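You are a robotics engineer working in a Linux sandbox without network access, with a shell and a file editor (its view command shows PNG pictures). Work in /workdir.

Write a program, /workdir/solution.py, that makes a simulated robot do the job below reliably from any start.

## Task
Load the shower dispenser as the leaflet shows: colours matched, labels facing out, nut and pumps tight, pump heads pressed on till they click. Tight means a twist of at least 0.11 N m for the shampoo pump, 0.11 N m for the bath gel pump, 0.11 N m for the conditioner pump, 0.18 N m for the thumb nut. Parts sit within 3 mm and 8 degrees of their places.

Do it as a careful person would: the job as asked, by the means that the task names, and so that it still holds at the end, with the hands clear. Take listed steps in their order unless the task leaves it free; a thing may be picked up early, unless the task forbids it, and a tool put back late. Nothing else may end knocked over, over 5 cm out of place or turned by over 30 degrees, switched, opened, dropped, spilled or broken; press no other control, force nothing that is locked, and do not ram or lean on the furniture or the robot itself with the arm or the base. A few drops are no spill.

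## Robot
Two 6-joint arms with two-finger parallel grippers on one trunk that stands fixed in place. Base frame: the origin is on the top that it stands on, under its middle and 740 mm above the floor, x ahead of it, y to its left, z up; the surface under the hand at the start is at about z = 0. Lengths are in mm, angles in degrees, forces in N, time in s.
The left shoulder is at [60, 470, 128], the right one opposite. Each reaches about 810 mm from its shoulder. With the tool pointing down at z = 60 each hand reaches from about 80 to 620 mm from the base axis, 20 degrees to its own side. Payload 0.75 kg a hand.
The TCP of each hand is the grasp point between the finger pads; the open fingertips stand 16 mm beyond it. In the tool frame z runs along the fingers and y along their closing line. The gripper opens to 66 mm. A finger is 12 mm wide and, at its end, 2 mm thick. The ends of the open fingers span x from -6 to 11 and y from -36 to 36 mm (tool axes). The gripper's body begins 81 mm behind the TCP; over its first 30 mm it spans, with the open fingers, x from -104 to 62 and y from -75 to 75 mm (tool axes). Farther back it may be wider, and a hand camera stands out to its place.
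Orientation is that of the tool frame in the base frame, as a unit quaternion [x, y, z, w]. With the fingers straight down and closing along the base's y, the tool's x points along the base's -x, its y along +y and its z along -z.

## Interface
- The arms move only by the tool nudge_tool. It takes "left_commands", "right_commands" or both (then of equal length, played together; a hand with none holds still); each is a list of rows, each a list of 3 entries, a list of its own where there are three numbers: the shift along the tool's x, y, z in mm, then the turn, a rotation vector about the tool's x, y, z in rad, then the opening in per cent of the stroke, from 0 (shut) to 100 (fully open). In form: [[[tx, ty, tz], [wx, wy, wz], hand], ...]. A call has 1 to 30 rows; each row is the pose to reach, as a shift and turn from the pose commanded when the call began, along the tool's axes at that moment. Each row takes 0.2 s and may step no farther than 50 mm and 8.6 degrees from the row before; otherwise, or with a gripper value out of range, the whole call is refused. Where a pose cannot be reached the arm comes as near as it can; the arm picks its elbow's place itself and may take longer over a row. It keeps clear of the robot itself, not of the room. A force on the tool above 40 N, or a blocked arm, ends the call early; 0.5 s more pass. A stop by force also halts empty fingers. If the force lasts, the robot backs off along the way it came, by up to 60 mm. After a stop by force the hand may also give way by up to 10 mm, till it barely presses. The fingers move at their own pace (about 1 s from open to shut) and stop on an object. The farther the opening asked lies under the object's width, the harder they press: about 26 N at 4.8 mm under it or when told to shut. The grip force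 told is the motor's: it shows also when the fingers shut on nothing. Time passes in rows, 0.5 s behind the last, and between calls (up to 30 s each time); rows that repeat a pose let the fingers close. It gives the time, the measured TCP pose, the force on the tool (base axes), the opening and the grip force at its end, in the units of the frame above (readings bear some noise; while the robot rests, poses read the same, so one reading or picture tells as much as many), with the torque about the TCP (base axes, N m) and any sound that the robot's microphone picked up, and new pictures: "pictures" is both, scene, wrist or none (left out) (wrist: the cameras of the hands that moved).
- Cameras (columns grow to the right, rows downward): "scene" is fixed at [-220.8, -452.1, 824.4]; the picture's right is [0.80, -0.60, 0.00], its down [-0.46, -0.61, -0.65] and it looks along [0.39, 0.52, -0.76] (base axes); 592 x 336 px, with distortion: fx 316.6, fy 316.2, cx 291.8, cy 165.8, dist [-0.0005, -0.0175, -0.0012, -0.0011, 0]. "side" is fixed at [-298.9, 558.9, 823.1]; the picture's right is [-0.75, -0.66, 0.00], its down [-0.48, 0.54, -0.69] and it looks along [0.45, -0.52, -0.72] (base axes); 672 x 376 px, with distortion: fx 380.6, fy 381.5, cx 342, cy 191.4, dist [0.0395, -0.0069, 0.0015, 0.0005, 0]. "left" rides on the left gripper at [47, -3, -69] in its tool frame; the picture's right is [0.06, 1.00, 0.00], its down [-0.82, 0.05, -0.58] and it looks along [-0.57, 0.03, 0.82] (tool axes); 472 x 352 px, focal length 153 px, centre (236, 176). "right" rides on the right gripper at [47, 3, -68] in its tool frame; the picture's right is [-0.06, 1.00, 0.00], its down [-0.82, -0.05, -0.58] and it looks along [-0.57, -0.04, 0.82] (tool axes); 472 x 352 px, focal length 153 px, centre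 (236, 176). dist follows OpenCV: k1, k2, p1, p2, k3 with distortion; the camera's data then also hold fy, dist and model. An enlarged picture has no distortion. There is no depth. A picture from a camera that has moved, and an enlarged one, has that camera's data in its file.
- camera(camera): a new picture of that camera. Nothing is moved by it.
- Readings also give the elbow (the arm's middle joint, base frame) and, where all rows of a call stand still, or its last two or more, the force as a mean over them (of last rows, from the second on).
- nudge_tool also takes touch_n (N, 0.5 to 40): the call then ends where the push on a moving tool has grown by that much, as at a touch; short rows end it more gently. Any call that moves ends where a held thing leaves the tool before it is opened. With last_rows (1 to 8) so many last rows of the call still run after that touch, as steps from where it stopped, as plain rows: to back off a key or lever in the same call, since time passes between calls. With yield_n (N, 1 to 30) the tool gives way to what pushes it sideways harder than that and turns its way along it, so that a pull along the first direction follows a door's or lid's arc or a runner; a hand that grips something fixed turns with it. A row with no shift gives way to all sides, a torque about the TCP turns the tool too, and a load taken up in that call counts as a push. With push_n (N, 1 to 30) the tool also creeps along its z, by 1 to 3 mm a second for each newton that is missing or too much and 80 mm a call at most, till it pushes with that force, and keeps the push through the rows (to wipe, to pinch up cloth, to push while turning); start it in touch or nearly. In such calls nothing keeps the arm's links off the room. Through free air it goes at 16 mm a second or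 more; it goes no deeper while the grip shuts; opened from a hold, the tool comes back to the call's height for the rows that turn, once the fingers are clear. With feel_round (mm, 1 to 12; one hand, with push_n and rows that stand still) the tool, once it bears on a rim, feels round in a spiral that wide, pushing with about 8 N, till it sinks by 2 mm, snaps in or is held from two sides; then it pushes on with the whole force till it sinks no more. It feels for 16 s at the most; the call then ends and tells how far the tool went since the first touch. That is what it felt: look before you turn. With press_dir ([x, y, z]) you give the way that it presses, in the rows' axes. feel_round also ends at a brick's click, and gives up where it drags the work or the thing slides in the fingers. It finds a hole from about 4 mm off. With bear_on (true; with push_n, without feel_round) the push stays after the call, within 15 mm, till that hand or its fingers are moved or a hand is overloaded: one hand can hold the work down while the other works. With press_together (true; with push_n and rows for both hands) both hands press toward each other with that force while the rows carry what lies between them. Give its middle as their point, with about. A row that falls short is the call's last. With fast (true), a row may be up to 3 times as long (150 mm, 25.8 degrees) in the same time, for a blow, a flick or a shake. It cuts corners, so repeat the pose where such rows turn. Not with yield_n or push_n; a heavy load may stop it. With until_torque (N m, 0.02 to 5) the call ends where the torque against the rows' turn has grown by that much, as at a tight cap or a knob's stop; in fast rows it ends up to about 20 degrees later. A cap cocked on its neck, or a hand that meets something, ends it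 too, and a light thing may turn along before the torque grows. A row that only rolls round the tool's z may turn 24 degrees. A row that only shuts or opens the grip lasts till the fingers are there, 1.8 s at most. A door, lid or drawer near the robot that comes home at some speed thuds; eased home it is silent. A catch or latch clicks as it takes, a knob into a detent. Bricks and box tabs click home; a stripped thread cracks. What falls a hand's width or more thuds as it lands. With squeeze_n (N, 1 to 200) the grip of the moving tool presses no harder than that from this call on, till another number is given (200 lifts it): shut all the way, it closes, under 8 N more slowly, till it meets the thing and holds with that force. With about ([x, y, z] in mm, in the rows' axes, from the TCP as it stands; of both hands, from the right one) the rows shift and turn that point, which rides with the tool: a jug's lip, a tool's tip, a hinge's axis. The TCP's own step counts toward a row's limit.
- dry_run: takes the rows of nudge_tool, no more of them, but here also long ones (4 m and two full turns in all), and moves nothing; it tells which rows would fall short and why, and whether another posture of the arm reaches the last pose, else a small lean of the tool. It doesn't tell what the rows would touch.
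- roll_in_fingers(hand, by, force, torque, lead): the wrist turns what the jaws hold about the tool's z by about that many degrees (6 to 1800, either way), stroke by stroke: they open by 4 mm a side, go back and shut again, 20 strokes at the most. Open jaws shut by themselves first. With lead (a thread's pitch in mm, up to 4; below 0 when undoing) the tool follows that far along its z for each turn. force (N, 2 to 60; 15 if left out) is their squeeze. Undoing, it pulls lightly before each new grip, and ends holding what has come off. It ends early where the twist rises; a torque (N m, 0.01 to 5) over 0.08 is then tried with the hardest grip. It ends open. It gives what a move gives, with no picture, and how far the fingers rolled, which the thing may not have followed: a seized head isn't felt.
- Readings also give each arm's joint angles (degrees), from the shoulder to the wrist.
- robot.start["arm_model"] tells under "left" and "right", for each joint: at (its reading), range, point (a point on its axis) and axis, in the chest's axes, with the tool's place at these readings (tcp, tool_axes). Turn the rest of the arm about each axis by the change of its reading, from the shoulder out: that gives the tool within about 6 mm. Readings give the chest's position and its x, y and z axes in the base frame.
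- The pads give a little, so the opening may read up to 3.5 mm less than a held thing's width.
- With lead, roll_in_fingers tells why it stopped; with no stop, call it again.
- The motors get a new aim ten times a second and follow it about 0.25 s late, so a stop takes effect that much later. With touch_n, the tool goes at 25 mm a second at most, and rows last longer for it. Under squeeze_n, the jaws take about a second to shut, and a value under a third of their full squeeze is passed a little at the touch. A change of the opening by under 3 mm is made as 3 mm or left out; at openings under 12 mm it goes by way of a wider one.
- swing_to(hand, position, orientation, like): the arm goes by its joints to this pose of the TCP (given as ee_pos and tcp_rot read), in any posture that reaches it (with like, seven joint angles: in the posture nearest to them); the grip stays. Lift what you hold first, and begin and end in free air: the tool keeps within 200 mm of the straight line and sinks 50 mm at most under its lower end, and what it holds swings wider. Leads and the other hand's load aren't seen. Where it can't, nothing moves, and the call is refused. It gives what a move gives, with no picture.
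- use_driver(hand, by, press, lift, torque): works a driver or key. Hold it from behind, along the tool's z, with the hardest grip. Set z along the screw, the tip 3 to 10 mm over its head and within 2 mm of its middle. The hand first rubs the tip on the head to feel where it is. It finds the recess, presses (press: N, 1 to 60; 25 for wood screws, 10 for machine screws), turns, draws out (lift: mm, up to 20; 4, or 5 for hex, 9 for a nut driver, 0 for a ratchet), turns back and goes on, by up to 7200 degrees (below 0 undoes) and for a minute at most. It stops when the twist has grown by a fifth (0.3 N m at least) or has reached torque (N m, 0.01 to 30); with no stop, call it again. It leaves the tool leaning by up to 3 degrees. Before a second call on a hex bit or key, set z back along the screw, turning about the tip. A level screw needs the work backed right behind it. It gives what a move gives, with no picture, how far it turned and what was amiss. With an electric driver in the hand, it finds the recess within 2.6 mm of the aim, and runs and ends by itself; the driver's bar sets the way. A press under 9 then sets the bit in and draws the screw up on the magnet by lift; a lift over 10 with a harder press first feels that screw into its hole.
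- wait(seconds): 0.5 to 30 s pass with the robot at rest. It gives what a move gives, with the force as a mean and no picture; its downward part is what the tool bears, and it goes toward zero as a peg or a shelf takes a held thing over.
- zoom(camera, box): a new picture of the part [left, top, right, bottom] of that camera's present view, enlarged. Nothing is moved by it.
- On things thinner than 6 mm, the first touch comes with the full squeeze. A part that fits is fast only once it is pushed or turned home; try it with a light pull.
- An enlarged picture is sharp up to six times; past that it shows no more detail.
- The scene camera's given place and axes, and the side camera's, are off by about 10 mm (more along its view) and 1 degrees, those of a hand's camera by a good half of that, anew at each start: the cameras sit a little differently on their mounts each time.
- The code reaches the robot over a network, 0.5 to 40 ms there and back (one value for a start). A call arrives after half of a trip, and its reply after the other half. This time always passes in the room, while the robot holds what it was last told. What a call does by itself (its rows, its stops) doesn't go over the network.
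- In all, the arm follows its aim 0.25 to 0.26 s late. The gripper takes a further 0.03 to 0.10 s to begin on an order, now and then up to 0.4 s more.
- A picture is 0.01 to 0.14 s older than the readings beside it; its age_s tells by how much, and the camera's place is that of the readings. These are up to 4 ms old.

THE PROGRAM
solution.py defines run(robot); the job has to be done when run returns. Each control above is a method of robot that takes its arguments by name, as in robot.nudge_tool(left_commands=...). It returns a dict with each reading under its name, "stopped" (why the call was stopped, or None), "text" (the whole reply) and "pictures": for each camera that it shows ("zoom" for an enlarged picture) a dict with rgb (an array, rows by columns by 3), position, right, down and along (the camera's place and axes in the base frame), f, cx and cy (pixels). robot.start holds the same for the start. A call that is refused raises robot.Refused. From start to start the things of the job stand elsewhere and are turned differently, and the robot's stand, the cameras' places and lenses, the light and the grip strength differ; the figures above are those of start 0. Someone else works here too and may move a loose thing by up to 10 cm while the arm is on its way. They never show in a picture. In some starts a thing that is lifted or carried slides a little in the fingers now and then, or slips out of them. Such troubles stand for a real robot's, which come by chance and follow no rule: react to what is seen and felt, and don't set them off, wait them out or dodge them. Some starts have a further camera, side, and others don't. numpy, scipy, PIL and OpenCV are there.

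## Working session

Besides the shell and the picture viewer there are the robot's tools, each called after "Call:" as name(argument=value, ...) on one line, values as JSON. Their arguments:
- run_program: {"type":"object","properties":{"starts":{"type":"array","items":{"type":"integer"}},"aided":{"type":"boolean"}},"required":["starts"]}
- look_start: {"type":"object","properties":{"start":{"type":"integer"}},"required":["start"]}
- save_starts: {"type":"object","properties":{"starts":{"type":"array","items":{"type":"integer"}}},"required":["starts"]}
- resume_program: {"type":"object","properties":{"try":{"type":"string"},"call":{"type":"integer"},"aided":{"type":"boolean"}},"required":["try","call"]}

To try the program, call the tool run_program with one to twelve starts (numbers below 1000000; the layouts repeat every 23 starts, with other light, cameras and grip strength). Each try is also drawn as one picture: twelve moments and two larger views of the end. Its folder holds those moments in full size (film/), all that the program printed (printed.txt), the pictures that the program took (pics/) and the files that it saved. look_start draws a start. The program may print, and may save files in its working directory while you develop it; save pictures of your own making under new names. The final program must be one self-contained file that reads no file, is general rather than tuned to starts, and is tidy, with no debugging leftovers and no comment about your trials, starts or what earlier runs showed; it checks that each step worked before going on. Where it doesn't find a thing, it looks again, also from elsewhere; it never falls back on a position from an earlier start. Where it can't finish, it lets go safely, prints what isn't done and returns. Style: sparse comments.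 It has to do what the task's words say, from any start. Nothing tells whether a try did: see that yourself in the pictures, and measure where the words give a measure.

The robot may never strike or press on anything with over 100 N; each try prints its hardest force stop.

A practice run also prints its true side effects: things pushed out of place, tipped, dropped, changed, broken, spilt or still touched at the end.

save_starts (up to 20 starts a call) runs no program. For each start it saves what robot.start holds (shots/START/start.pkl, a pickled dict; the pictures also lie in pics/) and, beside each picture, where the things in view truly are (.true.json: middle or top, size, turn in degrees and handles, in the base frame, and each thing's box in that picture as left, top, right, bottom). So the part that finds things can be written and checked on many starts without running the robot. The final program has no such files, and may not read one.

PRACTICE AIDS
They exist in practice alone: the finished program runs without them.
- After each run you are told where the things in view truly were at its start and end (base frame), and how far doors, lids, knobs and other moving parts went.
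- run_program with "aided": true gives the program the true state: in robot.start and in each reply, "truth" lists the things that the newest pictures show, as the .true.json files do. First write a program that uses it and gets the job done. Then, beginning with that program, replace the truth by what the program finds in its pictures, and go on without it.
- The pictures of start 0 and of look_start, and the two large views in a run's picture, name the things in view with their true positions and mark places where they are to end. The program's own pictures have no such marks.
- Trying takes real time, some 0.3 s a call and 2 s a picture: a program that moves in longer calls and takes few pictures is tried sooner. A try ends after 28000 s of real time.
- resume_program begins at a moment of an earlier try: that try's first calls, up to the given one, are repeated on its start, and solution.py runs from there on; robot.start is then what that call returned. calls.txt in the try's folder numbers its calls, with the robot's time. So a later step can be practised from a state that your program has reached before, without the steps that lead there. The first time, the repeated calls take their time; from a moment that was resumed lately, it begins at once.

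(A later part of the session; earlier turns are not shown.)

```bash
cd /workdir; cat src/shapes.py src/arm.py
```

```text
from vis import *


# ---------------------------------------------------------------- the parts

PITCH, FLOOR, SHOULDER, NECK, STUD_X, STUD_TOP, RACK_TOP = 60.0, 5.8, 106.1, 126.0, 52.2, 126.0, 114.0


def hole(r, z, at=(0, 0), outline=False):
    return border(ring(r, z, at, 24), (0, 1), (-1, 0), outline)


def base_shape():
    """Origin under the middle pocket; the post stands at +x."""
    wide, long, top, rim, bore, low = 28.4, 88.3, 31.8, 23.2, 21.8, 29.3
    solids = [block(-33, 70, -109.5, 109.5, 0, FLOOR, 1), turned([(8.9, FLOOR), (8.9, 110)], (STUD_X, 0)),
              turned([(2.6, 110), (2.6, STUD_TOP - 0.6), (2.0, STUD_TOP)], (STUD_X, 0))]
    solids += [turned([(3.8, FLOOR), (3.8, 8)], (x, y)) for x in (-23.6, 60.5) for y in (-100, 100)]
    walls = [(bore, wide, 3 - long, long - 3), (3 - wide, wide - 3, PITCH + bore, long), (-wide, wide, bore, PITCH - bore)]
    for s in 1, -1:
        for box, bevel in zip(walls, (rim - bore) * np.array([[1, 0, 0, 0], [0, 0, 1, 0], [0, 0, 1, -1]])):
            solids.append(Solid(np.vstack([oblong(*box, FLOOR), oblong(*box, low), oblong(*(box + bevel), top)]) * [s, s, 1], False))
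    edges = border(ring(8.9, 110, (STUD_X, 0))) + border(oblong(-wide, wide, -long, long, top, 5))
    for y in -PITCH, 0, PITCH:
        edges += border(oblong(-rim, rim, y - rim, y + rim, top, 2), (0, 1), (-0.8, 0.6))
        edges += border(oblong(-bore, bore, y - bore, y + bore, low, 1.5), (-0.8, 0.6), (-1, 0))
    return Shape(solids, edges)


def bottle_shape():
    """The label is on the -x face."""
    levels = [(0, 1), (1, 0), (SHOULDER - 5.3, 0), (SHOULDER - 2.65, 0.7), (SHOULDER - 0.7, 2.65), (SHOULDER, 5.3)]
    body = Solid(np.vstack([oblong(i - 21, 21 - i, i - 21, 21 - i, z, max(4.1 - i, 0.5)) for z, i in levels]))
    label = [np.array([-21.05, y, z]) for y, z in ((-16.3, 38.7), (16.3, 38.7), (16.3, 92.3), (-16.3, 92.3))]
    return Shape([body, turned([(11.7, SHOULDER), (11.7, NECK - 0.7), (11.2, NECK)])],
                 hole(8.9, NECK) + [(a, b, [-1, 0, 0], [-1, 0, 0], False) for a, b in zip(label, label[1:] + label[:1])])


def yoke_shape():
    """Origin under the middle hole; the tab points to +x."""
    tab = np.array([[20, -20, 5], [64, -11.9, 5], [64, 11.9, 5], [20, 20, 5]])
    loop = np.vstack([oblong(-20, 20, -88, 88, 5, 7.8), tab])
    edges = border(loop, outline=True) + border(loop - [0, 0, 5], (0, -1), (1, 0), True)
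    for at, r in [((0, y), 12.85) for y in (-PITCH, 0, PITCH)] + [((STUD_X, 0), 3.8)]:
        edges += hole(r, 5, at, True)
    return Shape([block(-20, 20, -88, 88, 0, 5, 7.8, False), Solid(np.vstack([tab, tab - [0, 0, 5]]), False)], edges, True)


def head_shape():
    """The spout points to -x."""
    section = [(-3.7, 14.2), (-2.7, 13.2), (2.7, 13.2), (3.7, 14.2), (3.7, 19), (2.7, 20), (-2.7, 20), (-3.7, 19)]
    return Shape([turned([(12.6, 13.9), (12.6, 19.1), (10.7, 21)]), turned([(9.4, 0), (9.4, 13.9)]),
                  Solid([(x, y, z) for x in (-10, -34) for y, z in section])])


def finger_shape(opening):
    """Both fingers, in the tool frame."""
    solids, edges = [], []
    for s in 1, -1:
        tip, knuckle, root = ([np.array([2.4 + x, s * (opening / 2 + y), z]) for x, y in ((a, near), (b, far), (-b, far), (-a, near))]
                              for a, b, near, far, z in ((5.06, 5.06, 0, 1.5, 16), (16, 11.2, 3.07, 14.6, -14), (27, 20, 3.07, 22, -42)))
        solids += [Solid(tip + knuckle, False), Solid(knuckle + root + [p - [0, 0, 28] for p in root], False)]
        inner, outer, front = [0, -s, 0], [0, s, 0.3], [1, 0, 0.3]
        edges += [(tip[1], knuckle[1], front, outer, True), (tip[0], tip[1], front, [0, 0, 1], True),
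                  (tip[0], tip[3], inner, [0, 0, 1], True), (tip[3], knuckle[3], inner, [-1, 0, 0.3], True),
                  (tip[0], knuckle[0], inner, front, True)]
    return Shape(solids, edges)


BASE, BOTTLE, YOKE, HEAD = base_shape(), bottle_shape(), yoke_shape(), head_shape()
NUT = Shape([turned([(12.8, 5), (13.2, 5.5), (13.2, 14.5), (12.8, 15)]), turned([(7, 0), (7, 5)])], hole(3.35, 15))
COLLAR = Shape([turned([(15.2, 0), (15.2, 16.15), (14, 17.35)])])
STEM = Shape([turned([(3.9, 17.35), (3.9, 33.5), (3.4, 34)]), turned([(2.8, -104), (2.8, 0)])])
RACK = Shape([block(-21.4, 21.4, -89, 89, 96, RACK_TOP, 1), block(-26, 26, -104, 104, 0, 3, 1)]
             + [block(-19.6, 19.6, y - 3.6, y + 3.6, 3, 96) for y in (-85.5, 85.5)],
             border(oblong(-21.4, 21.4, -89, 89, RACK_TOP)) + border(oblong(-26, 26, -104, 104, 3)))
HAND_BODY = [block(-20, 20, -72, 72, -92, -70), block(-32, 22, -30, 30, -200, -92),
             block(-110, -30, -22, 22, -145, -95), block(40, 62, -8, 8, -86, -63)]
STAND = Shape([turned([(48, 0), (48, 25), (25, 60), (25, 110)]), Solid(np.vstack([ring(26, 90), ring(30, 600, (-177, 0))]))]
              + [turned(p, (60, y)) for y in (-470, 470) for p in ([(100, 0), (100, 8)], [(62, 0), (62, 165)])])
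BEHIND = Shape([Solid([(x, y, z) for x, z in ((150, 0), (285, 270), (500, 270), (500, 0)) for y in (-450, 450)])])


def skin(solids, step):
    """Points along the edges of convex pieces."""
    P = []
    for s in solids:
        for a, b in {tuple(sorted(e)) for f in ConvexHull(s.points).simplices for e in zip(f, np.roll(f, 1))}:
            P.append(np.linspace(s.points[a], s.points[b], 2 + int(norm(s.points[a] - s.points[b]) / step)))
    P = np.vstack(P)
    return P[np.unique((P / step * 2).round(), axis=0, return_index=True)[1]]


@functools.lru_cache
def hand_points(opening):
    fingers = finger_shape(opening).solids
    return np.vstack([skin(fingers[::2], 6), skin(fingers[1::2], 14), skin(HAND_BODY, 20)])
from shapes import *


# ---------------------------------------------------------------- arms

UPPER, FORE, HAND, STROKE = np.array([59.55, 0, 300]), 300.0, 199.8, 66.0
LOWEST, HIGHEST = rad([-171, -100, 28, -100, 12, -171]), rad([171, 66, 172, 100, 122, 171])
FRICTION = rad([0.11, 0.7, 0.48, 0.12, 0.14, 0.17])
GIVE = rad([0.5, 0.25, 0.27, 0.5, 0.47, 0.5]) / 1000


class Trouble(Exception):
    pass


def down(yaw, tilt=(0, 0)):
    """Fingers down; tilt is a turn about the tool's x and y."""
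    return rz(yaw) @ ry(np.pi) @ rot([tilt[0], tilt[1], 0])


class Arm:
    """Joint readings plus their offsets are q; aim is what the motors were last told."""

    def __init__(self, robot, name):
        self.robot, self.name = robot, name
        self.side = 1 if name == 'left' else -1
        self.shoulder = np.array([60.0, 470.0 * self.side, 128.0])
        s = self.side
        self.mount = self.given_mount = pose([46.6, -3.0 * s, -68.6], Rotation.from_matrix(
            [[0.0597 * s, -0.8165, -0.5743], [0.9982, 0.0488 * s, 0.0345 * s], [0, -0.5752, 0.818]]).as_matrix())
        self.offset, self.grip, self.lost = np.zeros(6), 100.0, True
        self.held = self.hold = None
        self.table, self.lens = (0.07, 0.19, 4.9), Picture(robot.start['pictures'][name])
        self.read(robot.start)
        self.aim = self.motors.copy()

    def chain(self, q):
        s = -self.side
        R1 = rz(s * q[0])
        R2, R3 = R1 @ ry(q[1]), R1 @ ry(q[1] + q[2])
        R4 = R3 @ rz(s * q[3])
        R6 = R4 @ ry(q[4]) @ rz(s * q[5])
        elbow = self.shoulder + R2 @ UPPER
        wrist = elbow + R3[:, 2] * FORE
        axes = np.array([[0, 0, s], R1[:, 1], R1[:, 1], s * R3[:, 2], R4[:, 1], s * R6[:, 2]])
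        return pose(wrist + R6[:, 2] * HAND, R6), axes, np.array([self.shoulder] * 2 + [elbow] + [wrist] * 3)

    def fk(self, q):
        return self.chain(q)[0]

    def jacobian(self, q, point=(0, 0, 0)):
        T, axes, pivots = self.chain(q)
        return np.vstack([np.cross(axes, apply(T, point) - pivots).T, axes.T])

    def ik(self, T):
        s, w = -self.side, T[:3, 3] - T[:3, 2] * HAND - self.shoulder
        a, r, upper, kink = np.arctan2(w[1], w[0]), norm(w[:2]), norm(UPPER), np.arctan2(UPPER[0], UPPER[2])
        bend = np.arccos(np.clip((w @ w - upper ** 2 - FORE ** 2) / (2 * upper * FORE), -1, 1))
        q2 = np.arctan2(r, w[2]) - np.arctan2(FORE * np.sin(bend), upper + FORE * np.cos(bend)) - kink
        M = (rz(a) @ ry(q2 + bend + kink)).T @ T[:3, :3]
        return np.array([s * a, q2, bend + kink, s * np.arctan2(M[1, 2], M[0, 2]),
                         np.arccos(np.clip(M[2, 2], -1, 1)), s * np.arctan2(M[2, 1], -M[2, 0])])

    def slack(self, T):
        """Degrees by which the joints stay within their working range at this pose."""
        q = self.ik(T)
        return deg(min((q - LOWEST).min(), (HIGHEST - q).min()))

    def sag(self, q):
        T, axes, pivots = self.chain(q)
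        levers = np.cross(pivots[3] + 110 * T[:3, 2] - pivots, [0, 0, -1.0])
        return (levers * axes).sum(1) * rad([0, 1.95, 1.55, 3.0, 2.0, 0]) / 1000

    def read(self, reply):
        n = self.name
        q = rad(np.delete(reply[n + '_joint angles'], 2))
        miss = gap(pose(reply[n + '_ee_pos'], Rotation.from_quat(reply[n + '_tcp_rot']).as_matrix()), self.fk(q))
        J, w = self.jacobian(q), 1 / np.square([0.06] * 3 + [rad(0.05)] * 3)
        self.motors = q + np.linalg.solve((J.T * w) @ J + np.eye(6) / rad(0.04) ** 2, (J.T * w) @ miss)
        self.opening, self.squeeze, self.reply = reply[n + '_opening'], reply[n + '_gripper_force'], reply

    @property
    def q(self):
        return self.motors + self.offset

    @property
    def T(self):
        return self.fk(self.q)

    def strain(self):
        """How far each joint is held off its rest."""
        return self.motors - self.sag(self.motors) - self.aim

    def send(self, aims, grip=None, **options):
        """Play motor aims, one a row. A stop leaves the true aim unknown."""
        self.grip = self.grip if grip is None else float(np.clip(grip, 0, 100))
        for k in range(0, len(aims), 30):
            start, rows = inv(self.fk(self.aim)), []
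            for q in aims[k:k + 30]:
                D = start @ self.fk(q)
                rows.append([D[:3, 3].round(3).tolist(), rotvec(D[:3, :3]).round(6).tolist(), self.grip])
            self.read(self.robot.nudge_tool(**{self.name + '_commands': rows}, **options))
            self.aim = np.array(q)
            if self.reply['stopped'] or 'out of reach' in self.reply['text']:
                self.lose_aim()
                return False
        return True

    def must(self, went):
        if not went:
            raise Trouble(f"the {self.name} arm was stopped: {self.reply['stopped'] or 'out of reach'}")

    def set_opening(self, opening):
        return self.send([self.aim], 100 * opening / STROKE)

    def lose_aim(self):
        self.aim, self.lost = self.motors - self.sag(self.motors), True

    def reset_aim(self):
        """In free air: give the motors an absolute aim where the arm stands."""
        if self.lost:
            self.aim = self.motors - self.sag(self.motors)
            T = self.fk(self.aim)
            self.read(self.robot.swing_to(hand=self.name, position=T[:3, 3].round(2).tolist(), like=np.insert(deg(self.aim), 2, 0).tolist(),
                                          orientation=Rotation.from_matrix(T[:3, :3]).as_quat().round(6).tolist()))
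            self.lost = False

    def rows_to(self, start, aim, step):
        A, B = self.fk(start), self.fk(aim)
        n = max(1, int(np.ceil(norm(B[:3, 3] - A[:3, 3]) / step)), int(np.ceil(deg(norm(rotvec(A[:3, :3].T @ B[:3, :3]))) / 8.2)))
        return [start + (aim - start) * (k + 1) / n for k in range(n)]

    def follow(self, path, step=40.0, grip=None, **options):
        """Go through joint postures that lie close together, leading each joint by its friction."""
        aims, last, lead = [self.aim], self.q, -self.strain()
        for q in path:
            lead = np.clip(lead + 2 * (q - last), -FRICTION, FRICTION)
            aims += self.rows_to(aims[-1], q - self.offset - self.sag(q) + lead, step + 8)
            last = q
        return self.send(aims[1:], grip, **options)

    def line(self, goal, step=40.0, start=None):
        """Postures along the straight way to a pose."""
        A = self.T if start is None else start
        d = gap(goal, A)
        n = max(1, int(np.ceil(norm(d[:3]) / step)), int(np.ceil(deg(norm(d[3:])) / 7)))
        return [self.ik(pose(A[:3, 3] + d[:3] * k / n, rot(d[3:] * k / n) @ A[:3, :3])) for k in range(1, n + 1)]

    def move(self, goal, step=40.0, grip=None, **options):
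        return self.follow(self.line(goal, step), step, grip, **options)

    def polar(self, T):
        """Bearing, radius and height of the wrist, then the tool's yaw against that bearing and its tilt."""
        w = T[:3, 3] - T[:3, 2] * HAND - self.shoulder
        bearing = np.arctan2(w[1], w[0])
        x, y, z, s = Rotation.from_matrix(down(bearing).T @ T[:3, :3]).as_quat(canonical=True)
        yaw = -2 * np.arctan2(z, s)
        return np.array([bearing, norm(w[:2]), w[2], yaw, *rotvec(down(bearing + yaw).T @ T[:3, :3])[:2]])

    def unpolar(self, v):
        R = down(v[0] + v[3], v[4:])
        return pose(self.shoulder + rz(v[0]) @ [v[1], 0, v[2]] + R[:, 2] * HAND, R)

    def arc(self, goal, start=None, step=42.0):
        """Postures along a sweep round the shoulder."""
        a, b = self.polar(self.T if start is None else start), self.polar(goal)
        T = [self.unpolar(v) for v in np.linspace(a, b, 7)]
        d = np.array([gap(A, B) for A, B in zip(T, T[1:])])
        n = max(1, int(np.ceil(6 * max(norm(d[:, :3], axis=1).max() / step, deg(norm(d[:, 3:], axis=1).max()) / 7.5))))
        return [self.ik(self.unpolar(v)) for v in np.linspace(a, b, n + 1)[1:]]

    def bearing(self, p):
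        return np.arctan2(p[1] - self.shoulder[1], p[0] - self.shoulder[0])

    def raised(self, T, z):
        """The pose lifted to at least that height, and drawn in as far as it must be to reach it."""
        T = shifted(T, [0, 0, max(0, z - T[2, 3])])
        for _ in range(30):
            if self.ik(T)[2] > LOWEST[2]:
                break
            T = shifted(T, rz(self.bearing(T[:3, 3])) @ [-8, 0, 0])
        return T

    def lean_on(self, q, force, point=(0, 0, 0)):
        """The motors' aim that pushes with this force (base axes) at posture q."""
        torque = self.jacobian(q, point)[:3].T @ force
        return q - self.offset - self.sag(q) + GIVE * torque + FRICTION * np.tanh(torque / 300)

    def miss(self, goal, point=(0, 0, 0)):
        return gap(goal @ pose(point), self.T @ pose(point))

    def correct(self, goal, point=(0, 0, 0), scale=(0.3, 0.8, 0.7), rows=1):
        """One fine step; scale is the error that counts sideways, in height and in angle."""
        J, e = self.jacobian(self.q, point), self.miss(goal, point)
        w = 1 / np.square([scale[0], scale[0], scale[1]] + [rad(scale[2])] * 3)
        strain, best = self.strain(), None
        for use in np.ndindex(2, 2, 2, 2, 2, 2):
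            k = np.flatnonzero(use)
            dq = np.zeros(6)
            dq[k] = np.linalg.solve((J[:, k].T * w) @ J[:, k] + 1e-6 * np.eye(len(k)), (J[:, k].T * w) @ e)
            scatter = rad(0.07) + 0.12 * np.maximum(FRICTION + np.sign(dq) * strain, 0)
            cost = w @ (e - J @ dq) ** 2 + w @ (J[:, k] ** 2 @ scatter[k] ** 2)
            if best is None or cost < best[0]:
                best = cost, dq
        dq = best[1]
        lead = np.where(dq == 0, np.clip(-strain, -0.6 * FRICTION, 0.6 * FRICTION),
                        np.sign(dq) * np.clip(-strain * np.sign(dq), 0.9 * FRICTION, 2.2 * FRICTION))
        aim = self.motors + dq - self.sag(self.motors + dq) + lead
        return self.send([self.aim + (aim - self.aim) * (k + 1) / rows for k in range(rows)])

    def settle(self, goal, point=(0, 0, 0), side=0.6, height=1.0, angle=1.2, tries=8):
        for _ in range(tries):
            e = self.miss(goal, point)
            if norm(e[:2]) < side and abs(e[2]) < height and deg(norm(e[3:])) < angle:
                return True
            if not self.correct(goal, point, (side, height, angle), 1 + int(norm(e[:3]) / 15 + deg(norm(e[3:])) / 5)):
                break
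        return False

    def snap(self, P=None, pad=6):
        """A picture of this hand's camera, enlarged round the points if there are any."""
        if P is None:
            return self.picture(self.robot.camera(camera=self.name)['pictures'][self.name])
        self.lens.T, size = self.T @ self.mount, np.array([self.lens.w, self.lens.h])
        uv = np.clip(self.lens.project(P), 0, size)
        half = np.clip((np.ptp(uv, axis=0) / 2 + pad) / size, 1 / 12, 0.5).max() * size
        middle = np.clip((uv.min(0) + uv.max(0)) / 2, half, size - half)
        box = np.clip([middle - half, middle + half], 0, size).ravel().round(2).tolist()
        return self.picture(self.robot.zoom(camera=self.name, box=box)['pictures']['zoom'])

    def picture(self, data):
        pic = Picture(data, self.table)
        pic.arm, pic.motors, pic.opening = self, self.ik(pic.T @ inv(self.given_mount)), self.opening
        return self.place_picture(pic)

    def place_picture(self, pic):
        """Set the camera's place by the corrected joints and mount."""
        pic.tool = self.fk(pic.motors + self.offset)
        pic.T, pic.fingers = pic.tool @ self.mount, Thing(finger_shape(pic.opening), pic.tool, 'black')
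        return pic
```

```bash
cd /workdir; cat src/calib.py src/find.py src/cell.py
```

```text
from arm import *


# ---------------------------------------------------------------- calibration

class Calibration:
    """Joint offsets and camera mounts of both arms, and the base's place, from views of base and fingers."""

    def __init__(self, arms):
        self.arms, self.views, self.x = arms, [], np.zeros(27)
        self.prior = np.diag(np.square(np.r_[np.tile(np.r_[rad([2.0] * 6), 4, 4, 6, rad([0.7] * 3)], 2), 500, 500, 3]))
        self.cov = self.prior

    @property
    def base(self):
        return pose([*self.x[24:26], 0], rz(self.x[26]))

    def rates(self, pic, pivot, joints=True, base=False):
        """How a point that is fixed in the picture moves with each unknown."""
        H, k = np.zeros((6, 27)), 12 * self.arms.index(pic.arm)
        if joints:
            H[:, k:k + 6] = pic.arm.jacobian(pic.motors + pic.arm.offset, apply(inv(pic.tool), pivot))
        H[:, k + 6:k + 12] = lever(pivot - pic.eye) @ np.kron(np.eye(2), pic.T[:3, :3])
        if base:
            H[:, 24:] = -lever(pivot - self.base[:3, 3])[:, [0, 1, 5]]
        return H

    def play(self, H):
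        return H[:, np.r_[0:6, 12:18]] @ H[:, np.r_[0:6, 12:18]].T * rad(0.1) ** 2 + spread(0.25, 0.25, 0.08, 0.08)

    def doubt(self, pic, pivot, **options):
        """Covariance of where a known thing appears to be in this picture."""
        H = self.rates(pic, pivot, **options)
        return H @ self.cov @ H.T + self.play(H)

    def add(self, pic, T, found, fingers=False):
        T = found.move @ T
        self.views.append((pic, inv(pic.T) @ T, apply(inv(T), found.pivot + found.x[:3]), found.info, fingers))
        for _ in range(3):
            A = np.linalg.inv(self.prior)
            b = -A @ np.r_[self.x[:24], 0, 0, 0]
            for pic, seen, point, info, fingers in self.views:
                pic.arm.place_picture(pic)
                seen, known = pic.T @ seen @ pose(point), (pic.tool if fingers else self.base) @ pose(point)
                H, miss = self.rates(pic, seen[:3, 3], not fingers, not fingers), gap(seen, known)
                W = np.linalg.solve(np.eye(6) + info @ self.play(H), info)
                W = W / (1 + miss @ W @ miss / 30) if _ else W
                A, b = A + H.T @ W @ H, b - H.T @ W @ miss
            self.cov = np.linalg.inv(A)
            self.x += self.cov @ b
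            for arm, x in zip(self.arms, self.x[:24].reshape(2, 12)):
                arm.offset, arm.mount = x[:6].copy(), arm.given_mount @ pose(x[6:9], rot(x[9:]))
        for view in self.views:
            view[0].arm.place_picture(view[0])

    def see_fingers(self, pic):
        pivot = apply(pic.tool, [0, 0, 12])
        found = fit([pic.fingers], [pic], self.doubt(pic, pivot, joints=False), pivot, rough=True)
        if found.share > 0.6:
            self.add(pic, pic.tool, found, True)
        return found.share > 0.6

    def see_base(self, pic, others=(), least=0.6):
        pivot = apply(self.base, [15, 0, 25])
        cov = 2 * self.doubt(pic, pivot, base=True)
        found = fit([Thing(BASE, self.base)], [pic], cov, pivot, [pic.fingers, *others], rough=np.trace(cov[:3, :3]) > 25)
        good = found.share > least and found.count > 150
        if good:
            self.add(pic, self.base, found)
        return good

    def find_base(self, pic):
        found, T = search_base(pic)
        good = found.share > 0.82 and found.count > 150
        if good:
            if not any(not view[4] for view in self.views):
                self.x[24:] = *(found.move @ T)[:2, 3], heading(found.move @ T)
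            self.add(pic, T, found)
        return good


def search_base(pic):
    """Match the pockets' rims over the whole picture; gives the best fit and the pose that it started from."""
    grid = np.stack(np.meshgrid(np.arange(-120, 440, 2.0), np.arange(-360, 360, 2.0), 32.0), -1)[:, :, 0]
    uv = pic.project(grid)
    field = edge_field(pic.sample(pic.rgb, uv), 1.2) * np.float32(pic.inside(uv))[..., None]
    rims = np.array([e[:6] for e in BASE.edges if abs(e[2] - 31.8) < 1]).reshape(-1, 2, 3)[..., :2]
    scores = []
    for yaw in rad(np.arange(0, 180, 4)):
        for scale in 0.46, 0.5, 0.54:
            template = np.zeros((111, 111, 2), np.float32)
            for a, b in rims @ rz(yaw)[:2, :2].T * scale + 55:
                turn = 2 * np.arctan2(*(b - a)[::-1])
                cv2.line(template, a.round().astype(int), b.round().astype(int), (-np.cos(turn), -np.sin(turn)))
            _, score, _, (u, v) = cv2.minMaxLoc(cv2.matchTemplate(field, template, cv2.TM_CCORR))
            scores.append((score / norm(template, axis=2).sum(), yaw, scale, grid[v + 55, u + 55]))
    _, yaw, scale, p = max(scores, key=lambda s: s[0])
    p, fits = pic.eye + (p - pic.eye) * 0.5 / scale, []
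    for flip in 0, np.pi:
        T, A = pose(p - [0, 0, 32], rz(yaw + flip)), lever(p - pic.eye)
        cov = spread(2, 2, 3, 2) + np.pad(np.outer(p - pic.eye, p - pic.eye) * 0.03 ** 2, (0, 3))
        fits.append((fit([Thing(BASE, T)], [pic], cov, p, [pic.fingers], rough=True), T))
    return max(fits, key=lambda f: f[0].share)
from calib import *


# ---------------------------------------------------------------- finding things

def contrast(thing, pic, others=()):
    """How well the thing's colour fills its outline and ends there."""
    P, normal, outer = outline(thing, pic, [pic.fingers, *others], 1.5)
    if outer.sum() < 8:
        return None
    uv, normal, m = pic.project(P[outer])[None], normal[outer], pic.mask(thing.tint)
    reach = max(1.5, 0.14 * norm(uv[0].std(0)))
    return float((pic.sample(m, uv - reach * normal) - pic.sample(m, uv + reach * normal)).mean())


def in_view(pic, P, others=()):
    ok = pic.inside(pic.project(P), 5)
    for other in [pic.fingers, *others]:
        if ok.any():
            ok[ok] = ~other.hides(pic.eye, P[ok], 2)
    return ok


def candidates(thing, rest, pics, others):
    """Poses, resting so, that put the thing on a patch of its colour in most pictures."""
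    P = apply(rest, thing.shape.cloud(70))
    core, size = P.mean(0), np.sqrt(2 * P.var(0).sum())
    spots = []
    for pic in pics:
        _, _, stats, middles = cv2.connectedComponentsWithStats(np.uint8(pic.mask(thing.tint) > 0.42))
        p = pic.on_level(middles[1:], core[2])
        area = stats[1:, 4] / (pic.f * size / np.maximum((p - pic.eye) @ pic.T[:3, 2], 1)) ** 2
        p = p[(area > 0.2) & (area < 6) & (norm(p - pic.eye, axis=1) < 650) & (stats[1:, 4] > 5)]
        spots += list(p[in_view(pic, p, others)])
    if not spots:
        return
    spots, count = np.array(spots), len(P)
    P = np.vstack([P, apply(rest, thing.shape.cloud(50, 12, 24))])
    turns = np.array([rz(a) for a in rad(np.arange(0, 360, 15))])
    Q = spots[:, None, None] + ((P - core) @ turns.transpose(0, 2, 1))[None]
    cover, seen = np.zeros(Q.shape[:2]), np.full(len(spots), 0.7)
    for pic in pics:
        weight = in_view(pic, spots, others) * (350 / np.maximum(norm(spots - pic.eye, axis=1), 350)) ** 3
        m = pic.sample(pic.mask(thing.tint), pic.project(Q).reshape(len(spots), -1, 2)).reshape(Q.shape[:3])
        cover, seen = cover + weight[:, None] * (m[..., :count].mean(2) - 0.8 * m[..., count:].mean(2)), seen + weight
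    cover /= seen[:, None]
    for _ in range(4):
        i, k = np.unravel_index(cover.argmax(), cover.shape)
        if cover[i, k] > 0.08:
            yield pose(spots[i] - turns[k] @ core, turns[k]) @ rest, spots[i], size
        cover[norm(spots - spots[i], axis=1) < size] = 0


def detect(thing, rests, pics, others=(), allowed=lambda T: True):
    """The likeliest pose of a thing among its ways of resting, and a score for it (0 to 1)."""
    best = None, 0.0
    for T, spot, size in (c for rest in rests for c in candidates(thing, rest, pics, others)):
        near = sorted((p for p in pics if in_view(p, spot[None], others)[0]), key=lambda p: norm(p.eye - spot))[:4]
        x, _ = rough_fit([thing.at(T)], near, spread(3 + size / 6, 2, 0.3, 14), spot, others, 200)
        T = motion(x, spot) @ T
        scores = [c for c in (contrast(thing.at(T), p, others) for p in near) if c is not None]
        score = sum(scores) / (len(scores) + 0.5)
        if score > best[1] and allowed(T):
            best = T, score
    return best
from find import *


# ---------------------------------------------------------------- the work place

COLOURS = {'green': 'shampoo', 'orange': 'bath gel', 'pink': 'conditioner'}
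UP, ROUND = np.array([0, 0, 1.0]), list(range(0, 360, 15))
TILTS = (0, -10, 10, -20, 20, -27, 27, -33, 33)
LOOKOUTS = (150, 70, 0), (60, 180, 70), (80, 300, 0), (280, 330, 0), (250, 160, -70)


def kind(shape, width, grips, yaws, pad, level=0.0, white=None, tilts=TILTS, turns=(0,), beside=2.4):
    """grips: points that the pads take, pad mm beyond the TCP; turns: the turns that make no difference."""
    solids = shape.solids + (white.solids if white else [])
    return SimpleNamespace(shape=shape, white=white, whole=Shape(solids), skin=skin(solids, 10), width=width, level=level, turns=turns, grasps=[
        pose(p, down(rad(yaw), (0, rad(tilt)))) @ pose([-beside, 0, -pad]) for p in grips for yaw in yaws for tilt in tilts], pad=pad)


KINDS = {
    'bottle': kind(BOTTLE, 42, [(0, 0, 88)], (90, 270), 8),
    'yoke': kind(YOKE, 40, [(0, y, 2) for y in (-31, 31)], (90, 270), 14, 8, tilts=TILTS[:5]),
    'nut': kind(NUT, 26.4, [(0, 0, 10)], ROUND, 8, tilts=(0,), turns=ROUND, beside=0),
    'pump': kind(COLLAR, 30.4, [(0, 0, 10.5)], ROUND, 9, RACK_TOP, STEM, turns=ROUND),
    'head': kind(HEAD, 25.2, [(0, 0, 17)], [a for a in ROUND if abs((a + 90) % 180 - 90) <= 45], 7),
}


class Part(Thing):
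    def __init__(self, sort, tint):
        self.sort, self.kind, self.fitted = sort, KINDS[sort], None
        super().__init__(self.kind.whole, None, tint)
        self.name = f"{COLOURS.get(tint, '')} {sort}".strip()

    def pieces(self, T=None):
        T = self.T if T is None else T
        return [Thing(self.kind.shape, T, self.tint)] + ([Thing(self.kind.white, T)] if self.kind.white else [])


class Patch:
    """A low obstacle, known by the spots of the table that it covers."""

    def __init__(self, spots, height):
        self.spots, self.height = np.vstack([spots, [1e4, 1e4]]), height

    def distance(self, P):
        return np.maximum(cKDTree(self.spots).query(P[:, :2])[0] - 1, P[:, 2] - self.height).min()


class Lost(Trouble):
    """A part is not where it was thought to be."""


class Cell:
    """What stands where, and moving and looking among it."""

    def __init__(self, robot):
        self.robot, self.arms = robot, [Arm(robot, 'left'), Arm(robot, 'right')]
        self.calib = Calibration(self.arms)
        self.parts = {(sort, tint): Part(sort, tint) for sort, tints in (
            ('bottle', COLOURS), ('pump', COLOURS), ('yoke', ['black']), ('head', COLOURS), ('nut', ['brass'])) for tint in tints}
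        self.fixed, self.rest, self.active, self.shots = [Thing(STAND, pose())], [], None, []

    @property
    def base(self):
        return Thing(BASE, self.calib.base)

    def things(self, *but):
        """All that is known to stand about, except for the given parts."""
        for p in self.parts.values():
            if p.fitted is not None:
                p.T = self.calib.base @ p.fitted
        held = [a.held for a in self.arms]
        return self.fixed + [self.base] + [p for p in self.parts.values() if p.T is not None and p not in but and p not in held]

    def nearest(self, p):
        return min(self.arms, key=lambda arm: norm(arm.shoulder - p))

    def gaps(self, P, *but):
        """Distance of the points from each obstacle; the last is the space behind the base, where the leaflet stands."""
        return np.array([t.distance(P) for t in self.things(*but) + self.rest + [Thing(BEHIND, self.calib.base)]])

    def go(self, arm, goal, opening=None):
        """Move over everything that is in the way."""
        if self.active not in (None, arm):
            self.park(self.active)
        self.active = arm
        arm.reset_aim()
        P = hand_points(round(max(arm.opening, opening or 0)))
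        if arm.held:
            P = np.vstack([P, apply(arm.hold, arm.held.kind.skin)])
        need = np.minimum(np.minimum(self.gaps(apply(arm.T, P)), self.gaps(apply(goal, P))) - 3, 14)
        far = norm((goal - arm.T)[:2, 3]) > 50
        lowest = NECK + 12 - min(apply(T, P)[:, 2].min() - T[2, 3] for T in (arm.T, goal)) if far else 0
        for z in [lowest] + [z for z in range(90, 361, 30) if z > lowest]:
            stops = [arm.T, arm.raised(arm.T, z), arm.raised(goal, z), goal]
            path = [q for A, B in zip(stops, stops[1:]) if norm(A - B) > 1e-6 for q in arm.arc(B, A)]
            fine = [a + (b - a) * u for a, b in zip([arm.q] + path, path) for u in (0.5, 1)]
            if all(arm.slack(arm.fk(q)) > -3 and (self.gaps(apply(arm.fk(q), P)) > need).all() for q in fine):
                break
        else:
            raise Trouble('there is no free way')
        if path:
            arm.must(arm.follow(path, grip=opening and 100 * opening / STROKE))

    def park(self, arm):
        self.active = None
        self.go(arm, pose([290, 450 * arm.side, 320], down(0)))
        self.active = None

    def visit(self, arm, target, offset):
        """Bring the hand's camera near target + offset, with the target in its free view."""
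        options = []
        for pull, yaw, tilt in itertools.product(range(0, 300, 25), rad(np.arange(-150, 151, 30)), rad([-30, -15, 0, 15])):
            eye = target + offset + rz(arm.bearing(target)) @ [-pull, 0, 0]
            R = down(arm.bearing(eye) + yaw, (0, tilt))
            x, y, z = R.T @ (target - eye)
            cost = (np.arctan2(-x, z) - 0.12) ** 2 / 0.03 + np.arctan2(y, z) ** 2 / 0.2 + (yaw / 2) ** 2 + (tilt / 0.5) ** 2 + pull / 25
            options.append((cost, pose(eye - R @ arm.mount[:3, 3], R)))
        for _, T in sorted(options, key=lambda o: o[0]):
            if arm.slack(T) > 2 and self.gaps(apply(T, hand_points(STROKE)))[:-1].min() > 15:
                return self.go(arm, T, STROKE)
        raise Trouble('there is no place to look from')

    def tour(self, arm):
        """Go round the lookouts and give a picture from each."""
        for x, y, yaw in LOOKOUTS:
            p = np.array([x, y * arm.side, 320])
            self.go(arm, pose(p, down(arm.bearing(p) + rad(yaw) * arm.side)), STROKE)
            yield arm.snap()

    def calibrate(self, arm):
        shots, close, seen = [], [], False
        for pic in self.tour(arm):
            shots.append(pic)
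            arm.table = table_colour([p.rgb for p in shots])
            if len(shots) in (1, 4):
                self.calib.see_fingers(arm.snap(np.array([apply(arm.T, [2, y, 8]) for y in (-42, 42)]), 14))
            seen = self.see_base(arm, close) or seen if seen else self.calib.find_base(arm.place_picture(pic))
        if not seen:
            raise Trouble('the base is not to be seen')
        for offset in (-110, 0, 265), (0, 0, 275), (70, 0, 275):
            self.visit(arm, apply(self.calib.base, [15, 0, 25]), self.calib.base[:3, :3] @ offset)
            shots.append(arm.snap())
            self.see_base(arm, close)
        for pic in shots + close:
            pic.table, pic.masks = arm.table, {}
        self.shots += shots
        return close

    def see_base(self, arm, kept=None):
        pic = arm.snap(self.base.corners(), 8)
        good = self.calib.see_base(pic, [t for t in self.things() if t.shape is not BASE])
        if good and kept is not None:
            kept.append(pic)
        return good

    def survey(self):
        for arm in self.arms:
            arm.reset_aim()
            arm.must(arm.follow(arm.arc(arm.raised(arm.T, 300))))
            arm.must(arm.follow(arm.arc(pose([290, 450 * arm.side, 320], down(0)))))
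        self.read_tags([pic for arm in self.arms for pic in self.calibrate(arm)])
        for pic in self.shots:
            pic.arm.place_picture(pic)
        for part in self.parts.values():
            self.spot(part, self.shots)
        pumps = np.array([p.T[:3, 3] for p in self.parts.values() if p.sort == 'pump' and p.T is not None])
        if len(pumps) > 1:
            along = np.linalg.svd(pumps - pumps.mean(0))[2][0]
            self.fixed.append(Thing(RACK, pose([*pumps.mean(0)[:2], 0], rz(np.arctan2(along[0], -along[1]))), 'wood'))

    def read_tags(self, pics):
        """Which pocket has which colour on its tag."""
        spots = np.array([[(-28.4, y + dy, z) for dy in (-15, -8, 0, 8, 15) for z in (15, 26)] for y in (PITCH, 0, -PITCH)])
        hues = np.zeros((3, 2))
        for pic in pics:
            pic.arm.place_picture(pic)
            P, eye = apply(self.calib.base, spots), apply(inv(self.calib.base), pic.eye)
            if in_view(pic, P.reshape(-1, 3)).all():
                hue = np.median(pic.sample(np.dstack(pic.chroma()[:2]), pic.project(P)), 1)
                hues += (hue - hue.mean(0)) * max(0, (-28.4 - eye[0]) / norm(eye)) ** 2
        usual = {'green': (-0.27, 0.15), 'orange': (0.42, 0.15), 'pink': (0.49, -0.05)}
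        order = max(itertools.permutations(COLOURS), key=lambda tints: (hues * [usual[t] for t in tints]).sum())
        if not hues.any():
            raise Trouble('the colour tags are not to be seen')
        self.pocket = dict(zip(order, (PITCH, 0, -PITCH)))

    def spot(self, part, pics):
        T, score = detect(part.pieces()[0], [pose([0, 0, part.kind.level])], pics, self.things(part))
        part.T = T if score > 0.18 else None
        return part.T is not None

    def look(self, arm, part, cov, rough=False):
        """Measure a part afresh, given how far off it may be."""
        pivot = apply(part.T, part.kind.shape.points.mean(0))
        pic = arm.snap(part.pieces()[0].corners(), 10 if rough else 5)
        others = [pic.fingers] + [t for t in self.things(part) if norm(t.T[:2, 3] - pivot[:2]) < 220]
        cov = cov + self.calib.doubt(pic, pivot)
        found = fit(part.pieces(), [pic], cov, pivot, others, rough)
        T = found.move @ part.T
        if found.share < 0.5 or (contrast(part.pieces(T)[0], pic, others[1:]) or 0) < 0.15:
            raise Lost(f'the {part.name} is not where it was')
        part.T = T
        return pic
```

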